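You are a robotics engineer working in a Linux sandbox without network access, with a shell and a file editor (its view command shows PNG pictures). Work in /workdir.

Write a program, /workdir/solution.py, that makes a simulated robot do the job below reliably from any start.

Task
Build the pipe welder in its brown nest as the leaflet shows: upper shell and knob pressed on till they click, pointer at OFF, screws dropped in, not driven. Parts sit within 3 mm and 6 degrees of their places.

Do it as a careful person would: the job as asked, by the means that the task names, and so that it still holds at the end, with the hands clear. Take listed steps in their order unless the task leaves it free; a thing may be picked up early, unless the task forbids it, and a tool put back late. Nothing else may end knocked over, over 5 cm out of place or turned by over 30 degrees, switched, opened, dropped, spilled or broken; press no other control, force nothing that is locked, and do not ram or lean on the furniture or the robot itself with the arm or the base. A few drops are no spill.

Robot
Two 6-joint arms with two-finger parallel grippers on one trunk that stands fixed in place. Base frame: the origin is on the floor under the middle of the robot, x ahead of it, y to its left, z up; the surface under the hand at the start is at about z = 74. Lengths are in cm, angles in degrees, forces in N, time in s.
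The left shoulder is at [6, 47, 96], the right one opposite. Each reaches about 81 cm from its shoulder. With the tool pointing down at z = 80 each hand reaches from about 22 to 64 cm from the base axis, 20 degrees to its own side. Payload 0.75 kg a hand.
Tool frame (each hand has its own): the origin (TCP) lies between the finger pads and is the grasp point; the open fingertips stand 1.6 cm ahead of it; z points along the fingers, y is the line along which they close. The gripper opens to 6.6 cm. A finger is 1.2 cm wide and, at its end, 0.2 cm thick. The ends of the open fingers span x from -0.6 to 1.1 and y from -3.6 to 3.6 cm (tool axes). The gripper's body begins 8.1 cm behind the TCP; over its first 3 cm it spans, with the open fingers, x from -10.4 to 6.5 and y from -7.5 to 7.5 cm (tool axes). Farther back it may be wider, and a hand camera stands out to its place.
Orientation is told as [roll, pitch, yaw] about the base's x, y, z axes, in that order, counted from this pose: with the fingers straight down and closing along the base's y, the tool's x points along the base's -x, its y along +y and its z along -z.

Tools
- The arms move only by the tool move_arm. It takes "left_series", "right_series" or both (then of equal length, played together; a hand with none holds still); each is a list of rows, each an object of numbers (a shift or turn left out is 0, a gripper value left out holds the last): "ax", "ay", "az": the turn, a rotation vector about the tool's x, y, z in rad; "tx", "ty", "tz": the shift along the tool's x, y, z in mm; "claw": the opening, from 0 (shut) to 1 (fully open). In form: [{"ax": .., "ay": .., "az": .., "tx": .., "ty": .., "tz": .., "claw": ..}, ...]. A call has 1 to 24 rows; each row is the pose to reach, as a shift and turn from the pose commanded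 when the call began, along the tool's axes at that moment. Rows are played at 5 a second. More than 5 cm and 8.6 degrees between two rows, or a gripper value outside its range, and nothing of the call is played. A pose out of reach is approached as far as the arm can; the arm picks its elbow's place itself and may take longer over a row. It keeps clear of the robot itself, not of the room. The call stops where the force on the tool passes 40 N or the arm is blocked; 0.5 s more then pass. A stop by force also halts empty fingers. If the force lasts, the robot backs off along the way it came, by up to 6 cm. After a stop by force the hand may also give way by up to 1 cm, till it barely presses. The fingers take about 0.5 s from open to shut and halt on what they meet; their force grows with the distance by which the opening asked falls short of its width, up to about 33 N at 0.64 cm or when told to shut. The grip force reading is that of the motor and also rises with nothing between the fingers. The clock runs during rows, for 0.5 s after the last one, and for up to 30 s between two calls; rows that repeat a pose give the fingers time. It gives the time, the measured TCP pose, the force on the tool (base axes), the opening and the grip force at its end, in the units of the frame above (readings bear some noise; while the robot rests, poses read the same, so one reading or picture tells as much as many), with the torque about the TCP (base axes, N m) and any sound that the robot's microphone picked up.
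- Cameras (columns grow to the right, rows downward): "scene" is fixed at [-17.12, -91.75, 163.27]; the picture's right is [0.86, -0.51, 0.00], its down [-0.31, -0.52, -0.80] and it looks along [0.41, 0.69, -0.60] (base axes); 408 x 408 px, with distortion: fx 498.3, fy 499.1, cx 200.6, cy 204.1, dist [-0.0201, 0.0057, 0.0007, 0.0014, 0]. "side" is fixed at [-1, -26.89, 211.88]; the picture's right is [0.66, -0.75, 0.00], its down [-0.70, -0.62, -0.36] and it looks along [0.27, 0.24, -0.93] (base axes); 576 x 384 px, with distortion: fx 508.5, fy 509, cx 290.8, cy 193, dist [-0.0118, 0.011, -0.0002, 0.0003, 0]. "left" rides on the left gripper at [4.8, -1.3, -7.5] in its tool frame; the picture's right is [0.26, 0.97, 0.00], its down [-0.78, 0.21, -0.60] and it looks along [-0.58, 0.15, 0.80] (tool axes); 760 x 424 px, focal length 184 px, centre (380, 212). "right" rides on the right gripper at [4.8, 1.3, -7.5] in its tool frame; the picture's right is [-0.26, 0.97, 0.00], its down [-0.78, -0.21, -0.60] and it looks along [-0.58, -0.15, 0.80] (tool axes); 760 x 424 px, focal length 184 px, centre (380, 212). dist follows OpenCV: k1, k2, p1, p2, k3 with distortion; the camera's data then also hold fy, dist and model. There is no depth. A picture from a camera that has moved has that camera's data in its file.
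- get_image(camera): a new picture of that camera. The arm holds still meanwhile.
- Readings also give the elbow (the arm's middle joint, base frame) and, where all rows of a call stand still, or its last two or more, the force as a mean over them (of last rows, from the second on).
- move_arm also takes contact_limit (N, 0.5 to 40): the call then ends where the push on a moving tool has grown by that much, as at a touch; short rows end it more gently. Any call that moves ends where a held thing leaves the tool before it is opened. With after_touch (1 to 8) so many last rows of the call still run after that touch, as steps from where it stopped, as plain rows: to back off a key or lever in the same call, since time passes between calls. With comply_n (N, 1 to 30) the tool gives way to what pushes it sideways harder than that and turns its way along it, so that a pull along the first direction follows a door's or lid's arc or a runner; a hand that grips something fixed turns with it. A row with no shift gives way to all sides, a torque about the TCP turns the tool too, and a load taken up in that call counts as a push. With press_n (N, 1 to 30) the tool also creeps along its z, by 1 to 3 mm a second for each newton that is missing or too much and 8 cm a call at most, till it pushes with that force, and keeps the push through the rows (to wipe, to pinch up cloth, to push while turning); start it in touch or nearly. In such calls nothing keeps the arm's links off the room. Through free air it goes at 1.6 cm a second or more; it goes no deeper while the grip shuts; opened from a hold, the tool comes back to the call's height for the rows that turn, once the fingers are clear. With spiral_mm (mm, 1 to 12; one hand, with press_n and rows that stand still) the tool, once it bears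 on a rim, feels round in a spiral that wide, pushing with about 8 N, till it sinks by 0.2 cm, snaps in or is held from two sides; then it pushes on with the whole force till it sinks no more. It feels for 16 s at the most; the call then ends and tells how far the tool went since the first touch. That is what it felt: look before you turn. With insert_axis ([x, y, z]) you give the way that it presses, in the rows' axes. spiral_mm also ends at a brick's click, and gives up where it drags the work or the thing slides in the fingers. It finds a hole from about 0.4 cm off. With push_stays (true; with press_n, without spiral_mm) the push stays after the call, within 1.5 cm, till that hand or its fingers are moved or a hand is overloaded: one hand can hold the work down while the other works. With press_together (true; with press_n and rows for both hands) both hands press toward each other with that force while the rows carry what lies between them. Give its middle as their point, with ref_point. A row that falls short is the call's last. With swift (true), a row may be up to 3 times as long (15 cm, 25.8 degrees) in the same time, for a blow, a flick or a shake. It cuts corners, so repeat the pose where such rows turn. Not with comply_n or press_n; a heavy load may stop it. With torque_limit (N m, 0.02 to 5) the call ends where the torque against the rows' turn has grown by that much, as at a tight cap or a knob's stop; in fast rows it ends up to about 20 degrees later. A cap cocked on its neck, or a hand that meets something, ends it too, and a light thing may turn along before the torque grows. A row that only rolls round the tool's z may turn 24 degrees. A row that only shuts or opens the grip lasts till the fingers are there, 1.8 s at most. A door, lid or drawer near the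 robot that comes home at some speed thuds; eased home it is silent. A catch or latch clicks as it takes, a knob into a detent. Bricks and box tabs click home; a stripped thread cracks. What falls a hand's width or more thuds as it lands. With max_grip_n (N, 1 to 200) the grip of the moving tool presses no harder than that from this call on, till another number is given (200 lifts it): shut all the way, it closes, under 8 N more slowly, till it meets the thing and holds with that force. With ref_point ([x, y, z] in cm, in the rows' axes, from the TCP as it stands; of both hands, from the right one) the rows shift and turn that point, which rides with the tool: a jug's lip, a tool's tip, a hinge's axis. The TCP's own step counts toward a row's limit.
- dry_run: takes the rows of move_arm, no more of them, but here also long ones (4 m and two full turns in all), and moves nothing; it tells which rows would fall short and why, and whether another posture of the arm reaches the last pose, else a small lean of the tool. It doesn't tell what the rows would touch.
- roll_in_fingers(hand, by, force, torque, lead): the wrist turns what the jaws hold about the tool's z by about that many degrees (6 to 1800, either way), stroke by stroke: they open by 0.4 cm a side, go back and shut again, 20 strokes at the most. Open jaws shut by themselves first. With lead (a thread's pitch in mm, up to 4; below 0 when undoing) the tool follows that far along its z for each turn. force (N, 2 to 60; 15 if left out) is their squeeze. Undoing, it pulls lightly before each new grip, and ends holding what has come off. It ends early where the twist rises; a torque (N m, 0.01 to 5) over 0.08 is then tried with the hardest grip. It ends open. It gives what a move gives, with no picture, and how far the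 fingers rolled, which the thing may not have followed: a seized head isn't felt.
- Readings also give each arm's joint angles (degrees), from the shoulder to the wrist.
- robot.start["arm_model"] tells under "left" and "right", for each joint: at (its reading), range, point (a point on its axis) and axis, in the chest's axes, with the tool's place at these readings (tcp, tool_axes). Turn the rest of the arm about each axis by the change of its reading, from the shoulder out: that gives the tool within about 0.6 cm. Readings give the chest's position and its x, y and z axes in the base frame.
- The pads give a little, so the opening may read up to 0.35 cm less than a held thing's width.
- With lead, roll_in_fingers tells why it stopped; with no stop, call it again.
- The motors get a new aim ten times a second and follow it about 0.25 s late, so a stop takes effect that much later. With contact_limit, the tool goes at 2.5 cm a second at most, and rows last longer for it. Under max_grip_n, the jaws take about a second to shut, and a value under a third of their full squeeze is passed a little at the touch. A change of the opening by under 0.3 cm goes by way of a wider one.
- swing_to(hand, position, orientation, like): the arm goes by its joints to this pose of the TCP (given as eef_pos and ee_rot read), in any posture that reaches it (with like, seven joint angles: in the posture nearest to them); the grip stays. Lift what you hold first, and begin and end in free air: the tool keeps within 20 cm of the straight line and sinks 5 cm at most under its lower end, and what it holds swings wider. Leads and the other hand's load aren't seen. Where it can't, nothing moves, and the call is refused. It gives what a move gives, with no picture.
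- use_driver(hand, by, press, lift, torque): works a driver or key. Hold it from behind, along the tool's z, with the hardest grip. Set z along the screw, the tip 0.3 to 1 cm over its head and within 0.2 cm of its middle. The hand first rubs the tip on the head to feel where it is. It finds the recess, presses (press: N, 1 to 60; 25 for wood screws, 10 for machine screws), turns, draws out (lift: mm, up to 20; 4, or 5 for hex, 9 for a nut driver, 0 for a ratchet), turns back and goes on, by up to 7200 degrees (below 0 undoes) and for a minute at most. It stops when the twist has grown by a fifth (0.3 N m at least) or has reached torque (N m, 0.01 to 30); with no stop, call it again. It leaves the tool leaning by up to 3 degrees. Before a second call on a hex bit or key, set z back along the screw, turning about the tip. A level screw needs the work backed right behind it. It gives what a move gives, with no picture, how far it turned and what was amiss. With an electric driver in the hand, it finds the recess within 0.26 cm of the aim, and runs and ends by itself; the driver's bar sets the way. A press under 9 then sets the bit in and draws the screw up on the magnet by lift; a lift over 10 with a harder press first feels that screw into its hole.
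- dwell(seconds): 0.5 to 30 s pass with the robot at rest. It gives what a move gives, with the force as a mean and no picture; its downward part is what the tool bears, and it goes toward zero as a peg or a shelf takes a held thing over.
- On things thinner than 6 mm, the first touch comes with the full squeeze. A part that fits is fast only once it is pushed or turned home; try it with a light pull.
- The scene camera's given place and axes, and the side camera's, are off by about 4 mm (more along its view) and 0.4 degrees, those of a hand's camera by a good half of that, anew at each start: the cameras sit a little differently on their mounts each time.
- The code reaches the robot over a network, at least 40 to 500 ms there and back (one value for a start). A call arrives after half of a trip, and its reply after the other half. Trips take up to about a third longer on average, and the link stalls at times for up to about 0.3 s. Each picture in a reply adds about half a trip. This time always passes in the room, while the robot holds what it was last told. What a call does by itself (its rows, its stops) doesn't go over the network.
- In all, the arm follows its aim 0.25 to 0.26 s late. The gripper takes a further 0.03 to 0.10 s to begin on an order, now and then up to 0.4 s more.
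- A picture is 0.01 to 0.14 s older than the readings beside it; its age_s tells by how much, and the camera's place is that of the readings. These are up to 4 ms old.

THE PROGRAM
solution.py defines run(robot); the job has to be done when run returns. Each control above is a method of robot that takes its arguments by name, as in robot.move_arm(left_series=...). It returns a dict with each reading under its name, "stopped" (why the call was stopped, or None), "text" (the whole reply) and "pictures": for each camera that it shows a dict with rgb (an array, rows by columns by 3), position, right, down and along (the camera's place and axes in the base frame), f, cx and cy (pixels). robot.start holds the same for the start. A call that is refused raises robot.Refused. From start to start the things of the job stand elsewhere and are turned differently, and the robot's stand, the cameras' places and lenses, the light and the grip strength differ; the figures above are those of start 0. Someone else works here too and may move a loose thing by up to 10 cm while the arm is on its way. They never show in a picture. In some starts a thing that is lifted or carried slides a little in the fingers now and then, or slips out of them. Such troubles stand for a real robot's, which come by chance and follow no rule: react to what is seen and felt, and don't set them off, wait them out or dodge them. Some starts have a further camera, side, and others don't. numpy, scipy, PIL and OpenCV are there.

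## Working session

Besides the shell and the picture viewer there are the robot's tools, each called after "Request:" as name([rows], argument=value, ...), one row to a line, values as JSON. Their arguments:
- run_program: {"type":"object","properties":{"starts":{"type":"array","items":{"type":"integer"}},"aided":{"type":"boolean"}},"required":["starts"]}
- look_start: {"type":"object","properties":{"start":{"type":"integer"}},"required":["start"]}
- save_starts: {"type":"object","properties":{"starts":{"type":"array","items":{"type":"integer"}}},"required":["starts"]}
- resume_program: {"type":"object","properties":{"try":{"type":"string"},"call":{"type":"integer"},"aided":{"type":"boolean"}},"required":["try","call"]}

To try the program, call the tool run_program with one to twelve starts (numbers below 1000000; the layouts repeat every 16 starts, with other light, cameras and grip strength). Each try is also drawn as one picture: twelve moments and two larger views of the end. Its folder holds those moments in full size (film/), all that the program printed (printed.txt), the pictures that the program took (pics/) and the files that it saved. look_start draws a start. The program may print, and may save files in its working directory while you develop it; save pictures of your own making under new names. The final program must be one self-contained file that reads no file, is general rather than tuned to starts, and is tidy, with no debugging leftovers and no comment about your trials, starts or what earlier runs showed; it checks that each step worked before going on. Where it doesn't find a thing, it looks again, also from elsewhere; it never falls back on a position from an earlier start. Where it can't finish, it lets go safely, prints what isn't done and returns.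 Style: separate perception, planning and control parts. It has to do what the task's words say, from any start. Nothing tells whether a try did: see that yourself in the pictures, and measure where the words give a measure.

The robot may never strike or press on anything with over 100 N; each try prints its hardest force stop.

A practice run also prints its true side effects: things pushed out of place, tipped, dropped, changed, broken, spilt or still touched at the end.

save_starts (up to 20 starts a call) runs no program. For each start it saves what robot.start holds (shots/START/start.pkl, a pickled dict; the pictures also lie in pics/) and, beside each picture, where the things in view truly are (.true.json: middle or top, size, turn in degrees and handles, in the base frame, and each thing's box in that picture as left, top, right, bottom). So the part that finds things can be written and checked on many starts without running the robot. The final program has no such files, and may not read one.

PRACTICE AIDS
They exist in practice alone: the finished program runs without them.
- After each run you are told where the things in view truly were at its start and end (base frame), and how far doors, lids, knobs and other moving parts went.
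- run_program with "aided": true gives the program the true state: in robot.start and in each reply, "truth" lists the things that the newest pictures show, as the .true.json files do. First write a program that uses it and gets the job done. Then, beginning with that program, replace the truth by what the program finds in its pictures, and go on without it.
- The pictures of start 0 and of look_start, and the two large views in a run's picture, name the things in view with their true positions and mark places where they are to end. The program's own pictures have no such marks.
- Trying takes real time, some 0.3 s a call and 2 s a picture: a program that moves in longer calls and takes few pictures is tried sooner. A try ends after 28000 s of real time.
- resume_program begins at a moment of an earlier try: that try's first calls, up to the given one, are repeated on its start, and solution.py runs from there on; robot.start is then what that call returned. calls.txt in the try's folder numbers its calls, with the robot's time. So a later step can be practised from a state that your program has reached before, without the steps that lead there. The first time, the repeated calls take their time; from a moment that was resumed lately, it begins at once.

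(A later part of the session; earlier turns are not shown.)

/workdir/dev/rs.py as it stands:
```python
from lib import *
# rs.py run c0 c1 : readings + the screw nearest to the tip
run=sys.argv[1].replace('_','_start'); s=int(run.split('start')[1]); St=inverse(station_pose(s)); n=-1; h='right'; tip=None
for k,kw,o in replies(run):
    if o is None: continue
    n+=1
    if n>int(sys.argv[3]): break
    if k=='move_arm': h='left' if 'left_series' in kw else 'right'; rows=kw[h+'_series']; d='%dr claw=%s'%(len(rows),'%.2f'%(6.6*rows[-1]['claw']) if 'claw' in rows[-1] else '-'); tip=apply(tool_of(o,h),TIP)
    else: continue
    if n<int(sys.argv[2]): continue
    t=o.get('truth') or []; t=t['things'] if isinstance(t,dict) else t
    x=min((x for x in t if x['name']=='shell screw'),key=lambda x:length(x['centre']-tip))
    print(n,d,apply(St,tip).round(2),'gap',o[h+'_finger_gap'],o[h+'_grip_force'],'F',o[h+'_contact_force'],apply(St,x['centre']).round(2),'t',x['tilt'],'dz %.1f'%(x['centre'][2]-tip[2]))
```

```bash
cd /workdir/dev && python rs.py 026_37 626 650; echo;  python rs.py 026_39 766 805; cd ..; sed -n 185,269p src/b_shapes.py; cat src/da_station.py
```

```text
626 19r claw=- [-47.32 -15.33  24.56] gap 2.94 0.0 F [3.7, 0.1, 0.6] [3.1 0.1 4.2] t 0 dz -20.4
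627 21r claw=2.50 [ 0.66 14.28  4.77] gap 2.49 0.0 F [-0.1, 1.0, 2.9] [ 0.  13.5  1.7] t 0 dz -3.1
629 6r claw=2.35 [ 0.5  14.58  3.65] gap 2.38 0.0 F [-4.9, -2.9, 2.4] [ 0.  13.5  1.7] t 0 dz -2.0
630 6r claw=2.35 [ 0.85 14.48  3.02] gap 2.38 0.1 F [-6.0, -5.4, 3.3] [ 0.  13.5  1.7] t 0 dz -1.3
631 7r claw=2.35 [ 0.84 14.45  3.28] gap 2.38 0.1 F [-5.2, -4.2, 3.8] [ 0.  13.5  1.7] t 0 dz -1.6
632 1r claw=0.19 [ 0.86 14.67  3.21] gap 0.48 13.2 F [4.9, 4.7, 2.3] [ 0.3 13.3  1.8] t 6 dz -1.4
633 1r claw=0.98 [ 0.93 14.64  3.13] gap 0.98 0.0 F [-2.7, -1.9, -0.6] [ 0.3 13.3  1.8] t 5 dz -1.3
634 8r claw=- [ 0.55 14.93  9.57] gap 0.98 0.2 F [0.9, 1.4, -3.0] [ 0.2 13.3  1.8] t 5 dz -7.8
636 13r claw=6.60 [ 0.85 10.01  6.52] gap 6.58 0.0 F [1.4, 0.9, 2.1] [ 0.2 13.3  1.8] t 5 dz -4.7
638 19r claw=6.60 [ 3.67 12.36  6.53] gap 6.58 0.0 F [-0.1, -1.1, 1.6] [ 3.5 13.5  1.7] t 0 dz -4.8
640 13r claw=2.50 [ 0.67 14.04  5.44] gap 2.55 0.1 F [1.5, 2.2, 2.2] [ 0.2 13.3  1.8] t 5 dz -3.6
642 6r claw=2.35 [ 0.42 14.11  3.9 ] gap 2.35 0.0 F [-1.6, -1.1, 2.4] [ 0.2 13.3  1.8] t 5 dz -2.1
643 6r claw=2.35 [ 0.7  13.78  3.16] gap 2.35 0.0 F [-9.2, -7.4, 2.3] [ 0.2 13.3  1.8] t 5 dz -1.4
644 7r claw=2.35 [ 0.53 13.98  3.42] gap 2.35 0.0 F [-9.1, -7.0, 2.3] [ 0.2 13.3  1.8] t 5 dz -1.6
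645 7r claw=2.35 [ 0.47 13.94  3.54] gap 2.35 0.0 F [-10.1, -7.4, 2.3] [ 0.2 13.3  1.8] t 5 dz -1.7
646 1r claw=0.19 [ 0.43 14.    3.56] gap 0.45 25.6 F [5.5, 3.2, 6.7] [ 0.2 13.3  1.8] t 5 dz -1.8
647 7r claw=- [ 0.39 13.82  6.78] gap 0.2 0.1 F [-11.6, -6.9, 0.8] [ 0.3 13.3  1.9] t 7 dz -4.9
648 5r claw=- [ 0.14 14.37  9.49] gap 0.2 0.2 F [12.2, 8.0, -2.7] [ 0.3 13.3  1.9] t 7 dz -7.6
650 10r claw=6.60 [1.22 9.74 9.48] gap 6.61 0.0 F [9.8, 8.0, -1.6] [3.6 4.9 4.2] t 0 dz -5.3

767 12r claw=2.50 [ 7.23 13.84  4.37] gap 2.52 0.0 F [0.9, -0.3, 3.0] [3.5 4.9 4.2] t 0 dz -0.2
769 6r claw=2.35 [ 6.76 14.05  3.26] gap 2.38 0.0 F [1.1, 2.4, 1.8] [ 7.  13.5  1.7] t 0 dz -1.6
770 7r claw=2.35 [ 7.83 13.89  2.29] gap 2.38 0.0 F [-8.4, -6.3, 1.7] [ 7.  13.5  1.7] t 0 dz -0.6
771 7r claw=2.35 [ 7.5  14.26  3.14] gap 2.38 0.0 F [1.4, 1.6, 2.2] [ 7.  13.5  1.7] t 0 dz -1.4
772 6r claw=2.35 [ 7.5  14.19  2.96] gap 2.38 0.1 F [1.8, 0.8, 2.3] [ 7.  13.5  1.7] t 0 dz -1.3
773 1r claw=0.20 [ 7.56 14.22  2.78] gap 0.2 0.1 F [-3.3, -2.2, -0.6] [ 7.6 13.1  1.7] t 12 dz -1.1
774 1r claw=0.70 [ 7.48 14.36  2.79] gap 0.59 0.1 F [7.9, 5.8, -0.2] [ 7.5 13.1  1.8] t 12 dz -1.0
775 8r claw=- [ 7.02 14.92  9.57] gap 0.59 0.1 F [-0.6, -0.5, -3.2] [ 7.5 13.1  1.8] t 12 dz -7.8
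777 13r claw=6.60 [ 8.04 10.19  6.21] gap 6.61 0.1 F [2.4, 1.0, 3.1] [ 7.5 13.1  1.8] t 12 dz -4.4
779 18r claw=6.60 [11.02 12.34  5.88] gap 6.61 0.1 F [-1.3, -0.9, 1.6] [ 7.5 13.1  1.8] t 12 dz -4.1
781 12r claw=2.50 [ 8.15 13.47  4.36] gap 2.49 0.0 F [2.7, 2.4, 2.4] [ 7.5 13.1  1.8] t 12 dz -2.6
783 6r claw=2.35 [ 8.01 13.72  2.62] gap 2.32 0.1 F [-6.7, -4.9, 1.9] [ 7.5 13.1  1.8] t 12 dz -0.8
784 6r claw=2.35 [ 8.21 13.67  2.71] gap 2.32 0.1 F [-2.9, -0.8, 3.0] [ 7.5 13.1  1.8] t 12 dz -0.9
785 6r claw=2.35 [ 8.13 13.62  2.61] gap 2.32 0.1 F [-2.8, -2.5, 2.5] [ 7.5 13.1  1.8] t 12 dz -0.8
786 1r claw=0.20 [ 8.14 13.64  2.61] gap 0.48 20.6 F [-5.5, -4.4, 4.6] [ 7.5 13.1  1.8] t 12 dz -0.8
787 7r claw=- [ 8.65 12.98  2.87] gap 0.48 20.4 F [21.2, 14.7, -11.7] [ 7.6 13.1  1.9] t 12 dz -1.0
789 10r claw=- [ 8.8  12.58  3.02] gap 0.2 0.1 F [-0.6, -0.3, 0.3] [ 7.6 13.1  1.9] t 8 dz -1.1
790 8r claw=- [ 8.73 13.14  8.62] gap 0.2 0.1 F [0.1, 0.7, -3.2] [ 7.5 13.1  1.9] t 7 dz -6.7
792 12r claw=6.60 [8.83 9.16 6.82] gap 6.61 0.1 F [2.3, 1.4, 0.9] [ 7.5 13.2  1.9] t 7 dz -4.9
794 17r claw=6.60 [11.8  11.41  6.51] gap 6.61 0.0 F [-7.2, -4.7, 1.1] [ 7.5 13.2  1.9] t 7 dz -4.6
796 12r claw=2.50 [ 8.12 13.53  4.29] gap 2.46 0.0 F [-0.2, 0.0, 2.3] [ 7.5 13.2  1.9] t 7 dz -2.4
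798 6r claw=2.35 [ 7.98 13.74  2.79] gap 2.32 0.0 F [3.2, 3.0, 2.7] [ 7.5 13.2  1.9] t 7 dz -0.9
799 6r claw=2.35 [ 8.21 13.49  2.39] gap 2.32 0.1 F [-3.2, -2.5, 2.7] [ 7.5 13.2  1.9] t 7 dz -0.5
800 7r claw=2.35 [ 8.17 13.53  2.59] gap 2.32 0.0 F [-4.0, -3.0, 1.9] [ 7.5 13.2  1.9] t 7 dz -0.7
801 1r claw=0.20 [ 8.17 13.64  2.27] gap 0.36 11.8 F [-0.3, -0.6, -0.1] [ 7.5 13.1  2. ] t 9 dz -0.3
802 7r claw=- [ 8.86 13.13  2.24] gap 0.42 14.5 F [0.5, 1.2, -3.1] [ 7.7 13.   2.1] t 23 dz -0.1
803 8r claw=- [ 8.98 12.99  2.22] gap 0.42 16.6 F [-2.4, -1.9, 4.0] [ 7.8 13.   2.1] t 23 dz -0.1
804 8r claw=- [ 9.18 12.88  2.18] gap 0.34 13.8 F [5.1, 3.7, 1.4] [ 7.9 13.   2.2] t 23 dz 0.0
805 8r claw=- [ 9.61 12.61  2.89] gap 0.2 0.0 F [6.1, 4.9, 0.3] [ 7.9 13.   2.2] t 20 dz -0.7
class Kind:
    """What the leaflet says of a part, and how it can be held.

    seat: its place in the lower shell's frame. entry: the height over the seat at which it begins to go in.
    turns: how many turns about its axis look alike. grips: the fingertips' middle, the direction in which
    they close (a yaw) and the width between them. spare: grips that serve only to set it down elsewhere.
    depth: how far the fingertips reach past a grip's point. flips: whether both its ends are alike.
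    home: its stand in the station's frame, if it has one. nose: the point that has to find the way in.
    slant: how far a part without a chamfer is tipped, so that one edge goes in first.
    drop: how far over its seat it may be let go. buttons: the points at which it is pressed till it clicks.
    crown: the point at which it is pressed if it sticks on the way down. weight: what the hand feels of it, in N.
    sure: the height over the seat at which it is surely in.
    """

    def __init__(self, shape, seat, entry, turns, grips, spare=(), home=None, nose=(0, 0, 0), slant=0.0, drop=0.0,
                 buttons=(), crown=None, depth=0.0, flips=False, weight=0.0, sure=None):
        self.shape, self.seat, self.entry, self.turns = SHAPES[shape], flat_pose(*seat), entry, turns
        self.grips, self.spare, self.slant, self.drop, self.buttons = grips, list(spare), slant, drop, buttons
        self.crown, self.depth, self.flips, self.weight = crown, depth, flips, weight
        self.home, self.nose = None if home is None else flat_pose(*home), np.array(nose, float)
        self.low, self.high = self.shape.corners().min(0), self.shape.corners().max(0)
        self.middle = (self.low + self.high) / 2
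        self.radius = length(self.high - self.low) / 2
        self.footprint = 0.6 * np.sort(self.high - self.low)[1:].prod()
        self.big, self.screw, self.stem = self.radius > 4, shape == "screw", shape.endswith("indicator")
        self.sure, self.stands = sure or entry - 0.35, home is None
        self.skin = self.shape.skin(0.5 if self.big else 0.2)
        self.colours = self.shape.main_colours()

    def alike(self, flipped=False):
        """The turns after which the part looks the same; if flipped, also those that swap its ends."""
        turns = [turn("z", 360 * k / self.turns) for k in range(self.turns)]
        flip = pose(self.middle) @ turn("x", 180) @ pose(-self.middle)
        return turns + [flip @ other for other in turns if flipped and self.flips]

    def offset(self, place, other):
        """How a pose of the part lies from another: sideways, upward, and turned."""
        shift = apply(place, self.middle) - apply(other, self.middle)
        return length(shift[:2]), shift[2], min(angle_between(place @ alike, other) for alike in self.alike(True))

    def sides(self):
        """The ways in which the part can lie, upright first, each with how many turns then look alike."""
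        if self.big:
            return [(pose(), 1)]
        yaws = {1: (0, 90, 180, 270), 2: (0, 90)}.get(self.turns, (0,))
        return ([(pose(), self.turns)] + [(turn("x", 90) @ turn("z", yaw), 1) for yaw in yaws]
                + [(turn("x", 180), self.turns)] * (not self.flips))


ROUND = 24
SHELL_IN_NEST = flat_pose(8.245, 0.0, 1.04)
STEM_GRIP = [((0, 0, 1.95), 0, 0.42)]
KINDS = {
    "lower shell": Kind("lower shell", (0, 0, 0), 0.9, 1,
                        [((-0.2, 2.74, 1.0), 90, 3.55), ((-4.86, -1.6, 1.0), 0, 4.37)]),
    "red indicator": Kind("red indicator", (-3.92, 2.15, 0), 0.79, ROUND, STEM_GRIP, home=(28.2, 3.5, 0.8), drop=0.2),
    "green indicator": Kind("green indicator", (-3.92, 3.48, 0), 0.79, ROUND, STEM_GRIP, home=(23.6, 3.5, 0.8), drop=0.2),
    "lamp keeper": Kind("lamp keeper", (-3.92, 2.815, 0.83), 2.0, 2, [((0, 0, 0.45), 0, 1.2)],
                        [((0, 0, 0.5), 90, 2.6)], drop=0.4),
    "mica shield": Kind("mica shield", (-5.98, 2.81, FLOOR), 1.12, 2, [((0, 0, 1.9), 0, 0.19)],
                        [((0, 0, 1.6), 90, 3.16)], home=(34.95, 14.2, 0.6), slant=2.5, drop=0.1, flips=True),
    "dial thermostat": Kind("dial thermostat", (-4.955, -2.275, FLOOR), 0.76, 1, [((0, -0.5, 0.95), 0, 1.9)],
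                            [((0, -0.49, 2.6), yaw, 0.6) for yaw in range(0, 180, 30)], slant=2.5),
    "shaft bush": Kind("shaft bush", (-4.955, -2.765, 1.8), 2.65, ROUND, [((0, 0, 0.45), 0, 1.4)], drop=1.2,
                       flips=True),
    "terminal block": Kind("terminal block", (-0.64, 2.7, FLOOR), 0.65, 2,
                           [((0, 0, 1.05), 0, 1.58), ((0, 0, 1.5), 90, 2.18)], slant=3, crown=(0, 0, 1.98)),
    "blue capacitor": Kind("blue capacitor", (1.2, 2.7, FLOOR), 0.67, 2,
                           [((0, 0, 1.3), 90, 1.76), ((0, 0, 1.45), 0, 0.76)], slant=4, flips=True,
                           crown=(0, 0, 1.96)),
    "rocker switch": Kind("rocker switch", (3.42, 4.22, 1.2, 90), 0.66, 1,
                          [((-0.5, 0, 0.8), 90, 1.88), ((-0.15, 0, 0.8), 0, 1.82)], crown=(0.1, 0, 1.29)),
    "mains inlet": Kind("mains inlet", (6.5, 2.485, 1.2), 0.66, 1,
                        [((0.01, 0, 0.6), 0, 1.48), ((-0.36, 0, 0.8), 90, 1.88)], crown=(0.2, 0, 1.29)),
    "heater unit": Kind("heater unit", (-15.0, 2.81, 0.03), 1.26, 1, [((2.6, 0, 1.7), 90, 5.38)], nose=(8.4, 0, 0.6),
                        crown=(5.7, 0, 3.48), weight=2.0, sure=0.24),
    "upper shell": Kind("upper shell", (0, 0, 1.89), 0.8, 1,
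                        [((-0.3, 2.74, 0.45), 90, 3.55), ((-4.86, -1.6, 0.45), 0, 4.37)], nose=(-2.5, 0.5, 0), drop=0.15,
                        buttons=[(-3.3, 1.8, 1.91), (0.5, 3.2, 1.91), (-4.9, -1.0, 1.91), (-5.2, 3.0, 1.91)]),
    "pointer knob": Kind("pointer knob", (-4.955, -2.775, 3.85), 0.65, 1, [((0, 0, 1.1), 90, 0.56)]
                         + [((0, 0, 0.35), yaw, 2.6) for yaw in (0, 45, 90, 135)], buttons=[(0, 0, 1.6)]),
}
KINDS.update({"screw %d" % (number + 1): Kind("screw", hole + (1.86,), 1.95, ROUND, [((0, 0, 2.56), 0, 0.55)],
                                              home=(3.5 * (number - 2), 13.52, 0.4), drop=0.5, depth=0.55)
              for number, hole in enumerate(SCREW_HOLES)})


def find_station(pictures):
    """The station's pose, roughly, from the brown plates in some pictures, and how well they match (0 to 1)."""
    cell, corner = 0.5, np.array([-10.0, -100.0])
    grid = np.stack(np.meshgrid(np.arange(240), np.arange(400)), -1) * cell + corner
    points = np.concatenate([grid, np.full(grid.shape[:2] + (1,), BENCH_Z + 0.8)], 2)
    total, count = 0.0, 1e-3
    for view in map(View, pictures):
        pixels = view.project(points)
        colours, seen = view.colours(pixels), view.usable(pixels) & (view.local(points)[..., 2] > 1)
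        seen &= colours.max(2) > 45
        redness = (colours[..., 0] - colours[..., 1]) / (colours.sum(2) + 20)
        total, count = total + seen * np.clip((redness - 0.09) / 0.05, -1, 1), count + seen
    brown = (total / count).astype(np.float32)
    best = (-1.0, None)
    for yaw in np.arange(-120, -59, 1.5):
        local = apply(turn("z", -yaw), points[:201, :121] - points[100, 60])
        inside, near = (np.any([(local[..., 0] > x0 - rim) & (local[..., 0] < x1 + rim) & (local[..., 1] > y0 - rim)
                                & (local[..., 1] < y1 + rim) for x0, x1, y0, y1, _ in (NEST, RACK, REST)], 0)
                        for rim in (0.0, 3.0))
        pattern = inside / inside.sum() - (near & ~inside) / (near & ~inside).sum()
        _, score, _, (column, row) = cv2.minMaxLoc(cv2.matchTemplate(brown, pattern.astype(np.float32), cv2.TM_CCORR))
        best = max(best, (score / 2, flat_pose(*grid[row + 100, column + 60], BENCH_Z, yaw)), key=lambda item: item[0])
    return best[::-1]


def find_leaflet(views, station):
    """The pose of the leaflet behind the station, from its bright rim in some views."""
    rim = [((x, 0.3), (x, -0.9)) for x in np.linspace(-19, 19, 12)]
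    rim += [((side * 20.6, y), (side * 22.0, y)) for side in (-1, 1) for y in (1, 3, 5, 8)]
    rim = apply(turn("x", LEAFLET_SLOPE), np.concatenate([rim, np.zeros((len(rim), 2, 1))], 2))

    def best(xs, ys, yaws):
        places = np.array([station @ flat_pose(x, y, 0, yaw) for x, y, yaw in itertools.product(xs, ys, yaws)])
        points = np.einsum("pij,nkj->pnki", places[:, :3, :3], rim) + places[:, None, None, :3, 3]
        total, count = 0.0, 1.0
        for view in views:
            pixels = view.project(points)
            seen = (view.usable(pixels) & (view.local(points)[..., 2] > 3)).all(2)
            levels = np.log(view.colours(pixels).min(3) + 20)
            total, count = total + seen * np.clip(4 * (levels[..., 0] - levels[..., 1]), -1, 1), count + seen
        return inverse(station) @ places[(total / count).mean(1).argmax()]

    rough = best(np.arange(-14, 8.1, 1.1), np.arange(17, 30, 0.8), np.arange(-21, 22, 3))
    steps = np.linspace(-1, 1, 7)
    return station @ best(rough[0, 3] + 1.2 * steps, rough[1, 3] + 0.9 * steps, yaw_of(rough) + 3 * steps)
```

```bash
cd /workdir && cat src/e_kinematics.py src/f_eye.py dev/lib.py
```

```text
# ======================================================================================
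# Control: the arms
# ======================================================================================

DOWN = np.diag([-1.0, 1.0, -1.0, 1.0])


def about_y(angle):
    c, s = np.cos(angle), np.sin(angle)
    return np.array([[c, 0, s], [0, 1, 0], [-s, 0, c]])


def about_z(angle):
    c, s = np.cos(angle), np.sin(angle)
    return np.array([[c, -s, 0], [s, c, 0], [0, 0, 1]])


class Chain:
    """An arm's kinematics. Joints, in degrees: waist, shoulder, elbow, forearm roll, wrist, spin."""

    MARGINS = np.array([5, 1.5, 5, 10, 4, 8])

    def __init__(self, model, chest):
        points = np.array(model["point"]) + np.round(chest)
        self.shoulder = points[1]
        upper = points[3] - points[1]
        self.upper, self.fore = length(upper), length(points[5] - points[3])
        self.hand = length(np.array(model["tcp"]) + np.round(chest) - points[5])
        self.crook = np.arctan2(length(upper[:2]), upper[2]) - np.radians(model["at"][1])
        self.limits = np.array(model["range"])[[0, 1, 3, 4, 5, 6]]

    def frames(self, joints):
        """The tool's pose, and a point on and the direction of each joint's axis."""
        q = np.radians(joints)
        waist = about_z(q[0])
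        elbow = self.shoulder + self.upper * (waist @ about_y(q[1] + self.crook))[:, 2]
        fore = waist @ about_y(q[1] + q[2])
        wrist = elbow + self.fore * fore[:, 2]
        rolled = fore @ about_z(q[3])
        tool = rolled @ about_y(q[4]) @ about_z(q[5])
        points = np.array([self.shoulder, self.shoulder, elbow, wrist, wrist, wrist])
        axes = np.array([UP, waist[:, 1], waist[:, 1], fore[:, 2], rolled[:, 1], tool[:, 2]])
        return pose(wrist + self.hand * tool[:, 2], tool), points, axes

    def forward(self, joints):
        return self.frames(joints)[0]

    def jacobian(self, joints):
        """The tool's shift (cm) and turn (rad) for one degree of each joint."""
        tool, points, axes = self.frames(joints)
        return np.radians(np.vstack([np.cross(axes, tool[:3, 3] - points).T, axes.T]))

    def stretch(self, tool):
        """How much nearer than its full reach the wrist stays to the shoulder."""
        return self.upper + self.fore - length(tool[:3, 3] - self.hand * tool[:3, 2] - self.shoulder)

    def solve(self, tool):
        """The joints that give a pose; for a pose out of reach, those of the stretched arm."""
        wrist = tool[:3, 3] - self.hand * tool[:3, 2] - self.shoulder
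        cosine = (wrist @ wrist - self.upper ** 2 - self.fore ** 2) / (2 * self.upper * self.fore)
        bend = np.arccos(np.clip(cosine, -1, 1))
        waist = np.arctan2(wrist[1], wrist[0])
        upper = np.arctan2(length(wrist[:2]), wrist[2]) - np.arctan2(
            self.fore * np.sin(bend), self.upper + self.fore * np.cos(bend))
        rest = (about_z(waist) @ about_y(upper + bend)).T @ tool[:3, :3]
        return np.degrees([waist, upper - self.crook, bend + self.crook, np.arctan2(rest[1, 2], rest[0, 2]),
                           np.arccos(np.clip(rest[2, 2], -1, 1)), np.arctan2(rest[2, 1], -rest[2, 0])])

    def reaches(self, tool, spare=0.8):
        """Whether a pose lies well inside the arm's range."""
        joints = self.solve(tool)
        inside = (joints > self.limits[:, 0] + self.MARGINS).all() and (joints < self.limits[:, 1] - self.MARGINS).all()
        return bool(inside and self.stretch(tool) > spare and joints[4] > 15 and abs(joints[3]) < 100)

    def bearing(self, point):
        return float(np.degrees(np.arctan2(point[1] - self.shoulder[1], point[0] - self.shoulder[0])))


class Calibration:
    """Where a hand truly is for a reading of its motors, as learned from its pictures.

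    The unknowns are six joint offsets, a shift and two tilts of the shoulder, and a shift of the fingers.
    """

    SPREAD = np.array([2.0, 0.4, 0.5, 2.5, 2.0, 3.5, 1.5, 1.5, 0.3, 0.1, 0.1, 0.06, 0.06, 0.08])
    SCATTER = np.linalg.inv(belief(0.03, 0.04))

    def __init__(self, chain):
        self.chain = chain
        self.forget()

    def forget(self):
        self.state, self.covariance = np.zeros(len(self.SPREAD)), np.diag(self.SPREAD ** 2)
        self.sightings = []

    def base(self):
        tilt = spin(np.radians(np.r_[self.state[9:11], 0]))
        return pose(self.chain.shoulder + self.state[6:9], tilt) @ pose(-self.chain.shoulder)

    def tool(self, joints):
        return self.base() @ self.chain.forward(joints + self.state[:6]) @ pose(self.state[11:])

    def joints(self, tool):
        return self.chain.solve(inverse(self.base()) @ tool @ pose(-self.state[11:])) - self.state[:6]

    def effects(self, joints):
        """The tool's pose, and how each unknown nudges it."""
        tool = self.tool(joints)
        tilts = np.radians(np.c_[np.cross(np.eye(3)[:2], tool[:3, 3] - self.chain.shoulder), np.eye(3)[:2]]).T
        return tool, np.hstack([self.chain.jacobian(joints + self.state[:6]), np.eye(6)[:, :3], tilts,
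                                np.eye(6)[:, :3] @ tool[:3, :3]])

    def doubt(self, joints):
        """The covariance of the tool's pose."""
        effects = self.effects(joints)[1]
        return effects @ self.covariance @ effects.T + self.SCATTER

    def learn(self, joints, tool, information):
        """Takes in a pose that a picture showed, and solves anew; sightings that disagree count less."""
        weight = np.linalg.inv(np.linalg.inv(information + 1e-6 * np.eye(6)) + self.SCATTER)
        self.sightings = self.sightings[:20] + self.sightings[20:][-19:] + [(joints, tool, weight)]
        for attempt in range(3 if len(self.sightings) < 6 else 1):
            total = np.diag(self.SPREAD ** -2.0)
            pull = -total @ self.state
            for joints, seen, weight in self.sightings:
                expected, effects = self.effects(joints)
                miss = difference(expected, seen)
                trust = 1 if len(self.sightings) < 6 and attempt == 0 else 1 / (1 + miss @ weight @ miss / 40)
                total = total + trust * effects.T @ weight @ effects
                pull = pull + trust * effects.T @ weight @ miss
            self.covariance = np.linalg.inv(total)
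            self.state = self.state + self.covariance @ pull


class HandCamera:
    """A hand's camera: it finds its own place on the hand from the fingers, and the hand's from landmarks."""

    RAIL_ROW = 362

    def __init__(self, picture, read_pose, calibration):
        self.calibration = calibration
        self.told_mount = inverse(read_pose) @ View(picture).camera
        self.mount = self.told_mount
        self.mount_belief = belief([0.25, 0.25, 0.5], 0.15, self.mount)
        self.mount_views = 0

    def learn_mount(self, picture, gap):
        """Corrects the camera's place on the hand by the outline of the fingers."""
        view = View(picture, pose(rotation=self.mount[:3, :3]))
        view.hidden[335:] = 1
        shape = fingers(gap).at(*-self.mount[:3, 3])
        start, reaches = (pose(), (3, 2)) if self.mount_views else (self._dark_match(view, shape), (7, 5, 3, 2))
        fit = Fit([view], shape, start, self.mount_belief, None, reaches, 4.0, pose(), rim_only=True)
        if fit.support > 0.4:
            self.mount = inverse(fit.place @ pose(-self.mount[:3, 3])) @ view.camera
            self.mount_belief = fit.information
            self.mount_views += 1
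        return fit.support

    def _dark_match(self, view, shape):
        """The shift of the fingers at which their outline best parts dark from bright."""
        outline = Outline(view, shape, pose(), None, 6.0, rim_only=True)
        outward = outline.normals * np.where(outline.open[1], 4, -4)[:, None]
        across, along = np.arange(-0.9, 1.0, 0.15), np.arange(-1.8, 1.9, 0.2)
        shifts = np.array(list(itertools.product(across, across, along))) @ self.mount[:3, :3].T
        pixels = view.project(outline.points + shifts[:, None])
        inside, outside = (view.colours(pixels + sign * outward).mean(2) for sign in (-1, 1))
        return pose(shifts[(np.clip((outside - inside) / 40, -1, 1) * (inside < 80)).mean(1).argmax()])

    def view(self, picture, gap):
        """A view that stands where the calibration expects it, with the fingers masked."""
        joints = self.calibration.chain.solve(View(picture).camera @ inverse(self.told_mount))
        tool = self.calibration.tool(joints)
        view = View(picture, tool @ self.mount)
        view.joints, view.tool = joints, tool
        view.hidden[self.RAIL_ROW:] = 1
        view.cover(fingers(gap).moved(tool), 2)
        return view

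    def locate(self, view, landmarks, place, ground):
        """Moves a view to where the landmarks show it to be, and lets the calibration learn from that."""
        doubt = self.calibration.doubt(view.joints)
        prior = carried(np.linalg.inv(doubt), place[:3, 3] - view.tool[:3, 3])
        blur = view.focal[0] * (np.sqrt(np.trace(doubt[3:, 3:])) + np.sqrt(np.trace(doubt[:3, :3])) / 18)
        starts, reaches, spacing = [place], (3, 2), 4.0
        if blur > 3:
            reaches, spacing = (8, 5, 3, 2), 5.0
        if blur > 8:
            rolls = [view.tool @ turn("z", angle) @ inverse(view.tool) for angle in (-8, -4, 0, 4, 8)]
            starts, reaches = [slide(view, landmarks, roll @ place, 34, ground, 6.0)[0] for roll in rolls], (14,) + reaches
        fit = max((Fit([view], landmarks, start, prior, ground, reaches, spacing, place) for start in starts),
                  key=lambda found: found.support)
        if fit.support > 0.4 and fit.count > (250 if blur > 8 else 60):
            correction = place @ inverse(fit.place)
            view.tool, view.camera = correction @ view.tool, correction @ view.camera
            self.calibration.learn(view.joints, view.tool,
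                                   carried(fit.information - prior, view.tool[:3, 3] - place[:3, 3]))
        return fit
"""exec all src modules into one namespace"""
import os
os.environ.setdefault('OPENBLAS_NUM_THREADS','1')
import re,glob,pickle,sys,time,json
for _f in sorted(glob.glob(os.environ.get('SRC','/workdir/src')+'/*.py')): exec(compile(open(_f).read(),_f,'exec'),globals())
np.set_printoptions(precision=3,suppress=True,linewidth=200)
def tile(ims,w):
    ims=list(ims)
    while len(ims)%w: ims.append(ims[0]*0)
    return np.vstack([np.hstack(ims[i:i+w]) for i in range(0,len(ims),w)])
def label(im,t,y=16): return cv2.putText(np.ascontiguousarray(im),str(t),(4,y),0,.5,(255,0,255),1,cv2.LINE_AA)
def save(im,f='a'): cv2.imwrite(f'/workdir/v/{f}.png',np.ascontiguousarray(im[...,::-1]))
def Kmat(v): return np.array([[v.focal[0],0,v.centre[0]],[0,v.focal[1],v.centre[1]],[0,0,1]])
def ortho(v,frame,x0,x1,y0,y1,z,S,grid=True):
    """plane z of frame; image right = +x, up = +y"""
    o=apply(frame,[x0,y1,z]); H=Kmat(v)@v.camera[:3,:3].T@np.c_[frame[:3,0]/S,-frame[:3,1]/S,o-v.eye]
    im=cv2.warpPerspective(v.rgb,H,(int((x1-x0)*S),int((y1-y0)*S)),flags=cv2.INTER_CUBIC|cv2.WARP_INVERSE_MAP)
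    return gridded(im,x0,x1,y0,y1,S) if grid else im
def gridded(im,x0,x1,y0,y1,S):
    im=np.ascontiguousarray(im)
    for x in range(int(np.ceil(x0)),int(x1)+1):
        cv2.putText(im,str(x),(int((x-x0)*S)-5,12),0,.4,(255,0,255),1)
        for y in range(int(np.ceil(y0)),int(y1)+1): cv2.drawMarker(im,(int(round((x-x0)*S)),int(round((y1-y)*S))),(0,0,255),0,5)
    for y in range(int(np.ceil(y0)),int(y1)+1): cv2.putText(im,str(y),(0,int((y1-y)*S)+4),0,.4,(255,0,255),1)
    return im
def crop(v,c,half,n,pts=(),gamma=1.0):
    """virtual camera aimed at c; pts = list of (world points, colour)"""
    a=np.asarray(c)-v.eye; D=length(a); a=a/D; r=unit(-v.camera[:3,0]+a*(a@v.camera[:3,0])); d=np.cross(a,r); f=n/2*D/half
    K=np.array([[f,0,n/2],[0,f,n/2],[0,0,1]]); B=np.c_[r,d,a]
    im=cv2.warpPerspective(v.rgb,Kmat(v)@v.camera[:3,:3].T@B@np.linalg.inv(K),(n,n),flags=cv2.INTER_CUBIC|cv2.WARP_INVERSE_MAP)
    if gamma!=1: im=(255*(im/255.)**gamma).astype(np.uint8)
    for P,col in pts:
        if not len(P): continue
        u=(np.asarray(P)-v.eye)@B@K.T; u=u[:,:2]/u[:,2:]
        for x,y in u:
            if 0<=x<n and 0<=y<n: cv2.circle(im,(int(x*16),int(y*16)),12,col,-1,cv2.LINE_AA,4)
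    return im
def edgepts(v,solid,place,others=None,spacing=1.5): return apply(place,Outline(v,solid,place,others,spacing).points)
def overlay(v,items,s=2):
    im=cv2.resize(v.rgb,None,fx=s,fy=s,interpolation=cv2.INTER_CUBIC)
    for P,col in items:
        if len(P):
            for x,y in (v.project(P)+.5)*s-.5:
                if abs(x)<5000 and abs(y)<5000: cv2.circle(im,(int(x*16),int(y*16)),10,col,-1,cv2.LINE_AA,4)
    return im[::-1,::-1].copy()
def truth(s):
    T={}
    for f in glob.glob(f'/workdir/shots/{s%16}/pics/*.true.json'):
        for t in json.load(open(f))['things']: T[t['name']]=t
    return T
def goff(s): return np.array(truth(s)['mica shield']['centre'])-[58.4,-33,76]
def startof(s): return pickle.load(open(f'/workdir/shots/{s}/start.pkl','rb'))
def rot_rpy(rpy): return Rotation.from_euler('xyz',rpy,degrees=True).as_matrix()@np.diag([-1.,1,-1])
def tool_of(r,h): return pose(r[h+'_eef_pos'],rot_rpy(r[h+'_ee_rot']))
def data012(s): return pickle.load(open(f'/workdir/runs/012_start{s}/data.pkl','rb'))
def zoom(im,x0,x1,y0,y1,S,gamma=1.,step=10):
    """raw pixel crop with tick labels"""
    c=cv2.resize(im[y0:y1,x0:x1],None,fx=S,fy=S,interpolation=cv2.INTER_CUBIC)
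    c=np.ascontiguousarray((255*(c/255.)**gamma).astype(np.uint8))
    for x in range(-(-x0//step)*step,x1,step):
        cv2.putText(c,str(x),(int((x-x0+.5)*S)-10,10),0,.35,(255,0,255),1)
        for y in range(-(-y0//step)*step,y1,step): cv2.circle(c,(int((x-x0+.5)*S),int((y-y0+.5)*S)),1,(255,0,255),-1)
    for y in range(-(-y0//step)*step,y1,step): cv2.putText(c,str(y),(0,int((y-y0+.5)*S)+4),0,.35,(255,0,255),1)
    return c
def mask_fingers(v,cam,gap,grow=3):
    t=View({'rgb':v.rgb,'f':v.focal[0],'cx':380,'cy':212,'right':[1,0,0],'down':[0,1,0],'along':[0,0,1],'position':[0,0,0]},cam)
    m=np.zeros(v.rgb.shape[:2],np.uint8)
    for q in t.project(fingers(gap).faces): cv2.fillConvexPoly(m,np.rint(q*8).astype(np.int32),1,8,3)
    m[362:]=1; v.hidden=cv2.dilate(m,np.ones((2*grow+1,2*grow+1),np.uint8))
def handeye(shots,h):
    """shots = [(pic,reading)] -> nominal, corrected camera-in-tool"""
    from fitter import Group,bundle
    cam=[inverse(tool_of(r,h))@View(p).camera for p,r in shots]
    c=pose(np.median([k[:3,3] for k in cam],0),nearest_rotation(sum(k[:3,:3] for k in cam))); items=[]
    for p,r in shots:
        gap=round(r[h+'_finger_gap'],2)
        if gap<.5: continue
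        v=View(p,shifted(c,-c[:3,3])); v.hidden[335:]=1; items.append((v,gap))
    g=Group(pose(),belief([.2,.2,.45],.15,c),items)
    bundle(lambda P,a:fingers(a).at(*-c[:3,3]),{},[],[g],(25,18,12,8,4,2),6.,rim=True,verbose=False)
    return c,inverse(g.place@pose(-c[:3,3]))@shifted(c,-c[:3,3])
def station_pose(s): return flat_pose(*(goff(s)+[44.2,2,74]),-90)
def views(s,name=None):
    T,res=pickle.load(open(f'/tmp/views{s}.pkl','rb')); return [v for n,h,v in res if name is None or n.startswith(name)]
def showfit(v,fit,s=1):
    p=apply(fit.place,fit.outline.points); return label(overlay(v,[(p[fit.weights<.4],(255,0,0)),(p[fit.weights>=.4],(0,0,255))],s),'%.2f %d'%(fit.support,fit.count))
def best_views(V,c,n,maxd=30,elev=(0,90)):
    L=[]
    for v in V:
        d=np.asarray(c)-v.eye; e=np.degrees(np.arcsin(-unit(d)[2]))
        if v.local(c)[2]>2 and v.usable(v.project(c)+np.array([[0,0],[12,0],[-12,0],[0,12],[0,-12]])).all() and length(d)<maxd and elev[0]<=e<=elev[1]: L.append((length(d)*unit(v.local(c))[2],v))
    L.sort(key=lambda x:x[0]); return [v for _,v in L[:n]]
def scan_truth(s):
    T=pickle.load(open(f'/tmp/views{s}.pkl','rb'))[0]; return T if isinstance(T,dict) else {t['name']:t for t in T}
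def part_pose(s,name):
    t=truth(s)[name]; return flat_pose(t['centre'][0],t['centre'][1],t['foot_top_z'][0],t['yaw'])
def median_ortho(V,F,x0,x1,y0,y1,z,S,minel=40):
    acc=0;W=0
    xs,ys=np.meshgrid(x0+np.arange(int((x1-x0)*S))/S,y1-np.arange(int((y1-y0)*S))/S); P=apply(F,np.stack([xs,ys,0*xs+z],-1))
    for v in V:
        px=v.project(P); d=P-v.eye; D=np.linalg.norm(d,axis=-1); el=-d[...,2]/D
        w=(v.usable(px)&(v.local(P)[...,2]>1))*(el**2/D*10)**8
        im=cv2.remap(v.rgb,px.astype(np.float32),None,cv2.INTER_CUBIC).astype(float); acc=acc+im*w[...,None]; W=W+w
    return gridded((acc/np.maximum(W,1e-30)[...,None]).clip(0,255).astype(np.uint8),x0,x1,y0,y1,S)
def true_place(t,name):
    """pose from a truth entry (tilt direction unknown -> flat)"""
    k=KINDS[name]; p=flat_pose(*t['centre'],t['yaw'])
    return p@pose([0,0,-t['size'][2]/2])
def true_scene(s):
    sc=Scene(station_pose(s)); T=truth(s)
    for n in KINDS:
        if n in T and KINDS[n].home is None: sc.places[n]=true_place(T[n],n)
    if 'leaflet' in T: t=T['leaflet']; sc.leaflet=flat_pose(*t['centre'][:2],74,t['yaw'])@pose([0,-9.65,0])
    return sc
class FakeRobot:
    def __init__(s,k): s.start=startof(k)
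LOG={'f':None,'n':0,'robot':None,'pics':True}
def _fmt(a):
    if isinstance(a,np.ndarray):
        if a.shape==(6,): return '[%s|%s]'%(' '.join('%.1f'%(10*x) for x in a[:3]),' '.join('%.1f'%np.degrees(x) for x in a[3:]))
        return '['+' '.join('%.2f'%x for x in a.ravel())+']'
    return '%.2f'%a if isinstance(a,float) else str(a)
def state(L): return "(%.1f %.1f %.1f F%.0f)" % (*(10 * about_z(np.pi / 2) @ (-L.miss() - L.kind.entry * UP)), L.arm.force[2])
class _P(pickle.Pickler):
    def persistent_id(s,o): return 'robot' if isinstance(o,(Spy,Replay)) else None
class _U(pickle.Unpickler):
    def persistent_load(s,p): return s.robot
def load_snapshot(f,robot):
    u=_U(open(f,'rb')); u.robot=robot; return u.load()
def note(*a,view=None,fit=None,screw=None,snapshot=None):
    if LOG['f'] is None: LOG['f']=open('log.txt','w')
    tag=''; im=None
    if snapshot is not None and LOG.get('record'):
        os.makedirs('snaps',exist_ok=True); _P(open('snaps/%04d.pkl'%LOG.get('calls',0),'wb')).dump(snapshot)
    if fit is not None and fit.count and LOG['pics']: im=fitpics(fit)[-1]
    if screw is not None and LOG['pics']:
        S=screw; im=crop(S.views[-1],apply(S.place,[0,0,1.1]),2.0,360,[([apply(S.place,S.HEAD)+S.head@S.axes,S.place[:3,3]+S.end@S.axes],(255,0,0))],.8)
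    if im is not None:
        LOG['n']+=1; tag='#%d'%LOG['n']; os.makedirs('fits',exist_ok=True); cv2.imwrite('fits/%03d.jpg'%LOG['n'],label(im,tag+' '+' '.join(map(_fmt,a[:3])))[...,::-1])
    print('%d c%d'%(LOG.get('clock',0),LOG.get('calls',0)),*map(_fmt,a),tag,file=LOG['f'],flush=True)
class Spy:
    """robot wrapper that keeps the clock and the truth, and records the replies"""
    def __init__(s,r): s.r=r; s.start=r.start; s.Refused=r.Refused; s.truth={}; s.all=[]; s.rec=open('replies.pkl','wb'); pickle.dump(('start',{},dict(r.start)),s.rec); LOG['record']=True
    def __getattr__(s,k):
        f=getattr(s.r,k)
        def g(*a,**kw):
            try: o=f(*a,**kw)
            except s.Refused as e:
                note('REFUSED',k,str(e)[:200]); pickle.dump((k,kw,None),s.rec); raise
            pickle.dump((k,kw,dict(o)),s.rec); s.rec.flush(); digest(s,o)
            return o
        return g
def digest(s,o):
    LOG['calls']=LOG.get('calls',0)+1; LOG['clock']=o.get('clock',LOG.get('clock',0))
    if o.get('truth'):
        t=o['truth']; s.all=t['things'] if isinstance(t,dict) else t; s.truth={x['name']:x for x in s.all}
    if o.get('stopped'): note('STOPPED',o['stopped'][:110])
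    if o.get('heard'): note('SOUND',o['heard'])
def replies(run):
    f=open('/workdir/runs/%s/replies.pkl'%run,'rb')
    while True:
        try: yield pickle.load(f)
        except (EOFError,pickle.UnpicklingError): return
class Replay:
    """plays a run's recorded replies from a call on"""
    class Refused(Exception): pass
    def __init__(s,run,call=0):
        s.it=replies(run); s.start=next(s.it)[2]; s.truth={}; s.all=[]; n=0
        while n<call: n+=next(s.it)[2] is not None
        LOG['calls']=call
    def __getattr__(s,k):
        if k.startswith('_'): raise AttributeError(k)
        def g(*a,**kw):
            kk,_,o=next(s.it)
            if kk!=k: raise SystemExit('replay diverged at %d: %s for %s'%(LOG['calls'],k,kk))
            if o is None: raise s.Refused()
            digest(s,o); return o
        return g
def restore(run,call):
    R=Replay(run,call); w,name=load_snapshot('/workdir/runs/%s/snaps/%04d.pkl'%(run,call),R); return R,w,name
def said(arm): return ' / '.join(l for l in arm.reply['text'].split('\n') if not l.startswith(('left_','right_','clock','chest','left joints','right joints')))
def dev_robot(robot):
    s=int(re.findall(r'start(\d+)',os.getcwd())[-1]); R=LOG['robot']=Spy(robot); dev_fill(R,s); return s,R
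def dev_truth(R,sc,n,s):
    M=sc.station@inverse(station_pose(s)); seat=inverse(M)@sc.seat(n)
    t=R.truth.get(n) or (min((x for x in R.all if x['name']=='shell screw'),key=lambda x:length(x['centre']-apply(seat,KINDS[n].middle)),default=None) if n[:5]=='screw' else None)
    if t: note('TRUTH',n,apply(inverse(seat),t['centre'])-KINDS[n].middle,'yaw',round(wrap(t['yaw']-yaw_of(seat),360/KINDS[n].turns)),'tilt',t['tilt'])
def dev_fill(R,s):
    """a resumed run's start lacks pictures and arm model"""
    R.start=st=dict(R.start); st['pictures']=dict(st.get('pictures') or {})
    for h in ('left','right'):
        if h not in st['pictures']: st['pictures'][h]=R.get_image(camera=h)['pictures'][h]
    for k in ('arm_model','chest position'):
        if k not in st: st[k]=startof(s%16)[k]

def fitpics(fit,n=360,dots=True):
    o=[];k=0
    for v,ol in fit.outlines:
        if len(ol)<6: continue
        p=apply(fit.place,ol.points); w=fit.weights[k:k+len(ol)]; k+=len(ol); c=(p.min(0)+p.max(0))/2
        o.append(crop(v,c,max(2.2,length(p.max(0)-p.min(0))*.6),n,[(p[w<.4],(255,0,0)),(p[w>=.4],(0,255,255))] if dots else [],.8))
    return o
def loadviews(f):
    o=[]
    for d in pickle.load(open(f,'rb')): v=View.__new__(View); v.__dict__=d; o.append(v)
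    return o
def survey_of(s):
    """views, estimated station, map from true base frame to the program's"""
    st=pickle.load(open('/tmp/st%d.pkl'%s,'rb')); return loadviews('/tmp/sv%d.pkl'%s),st,st@inverse(station_pose(s))
```

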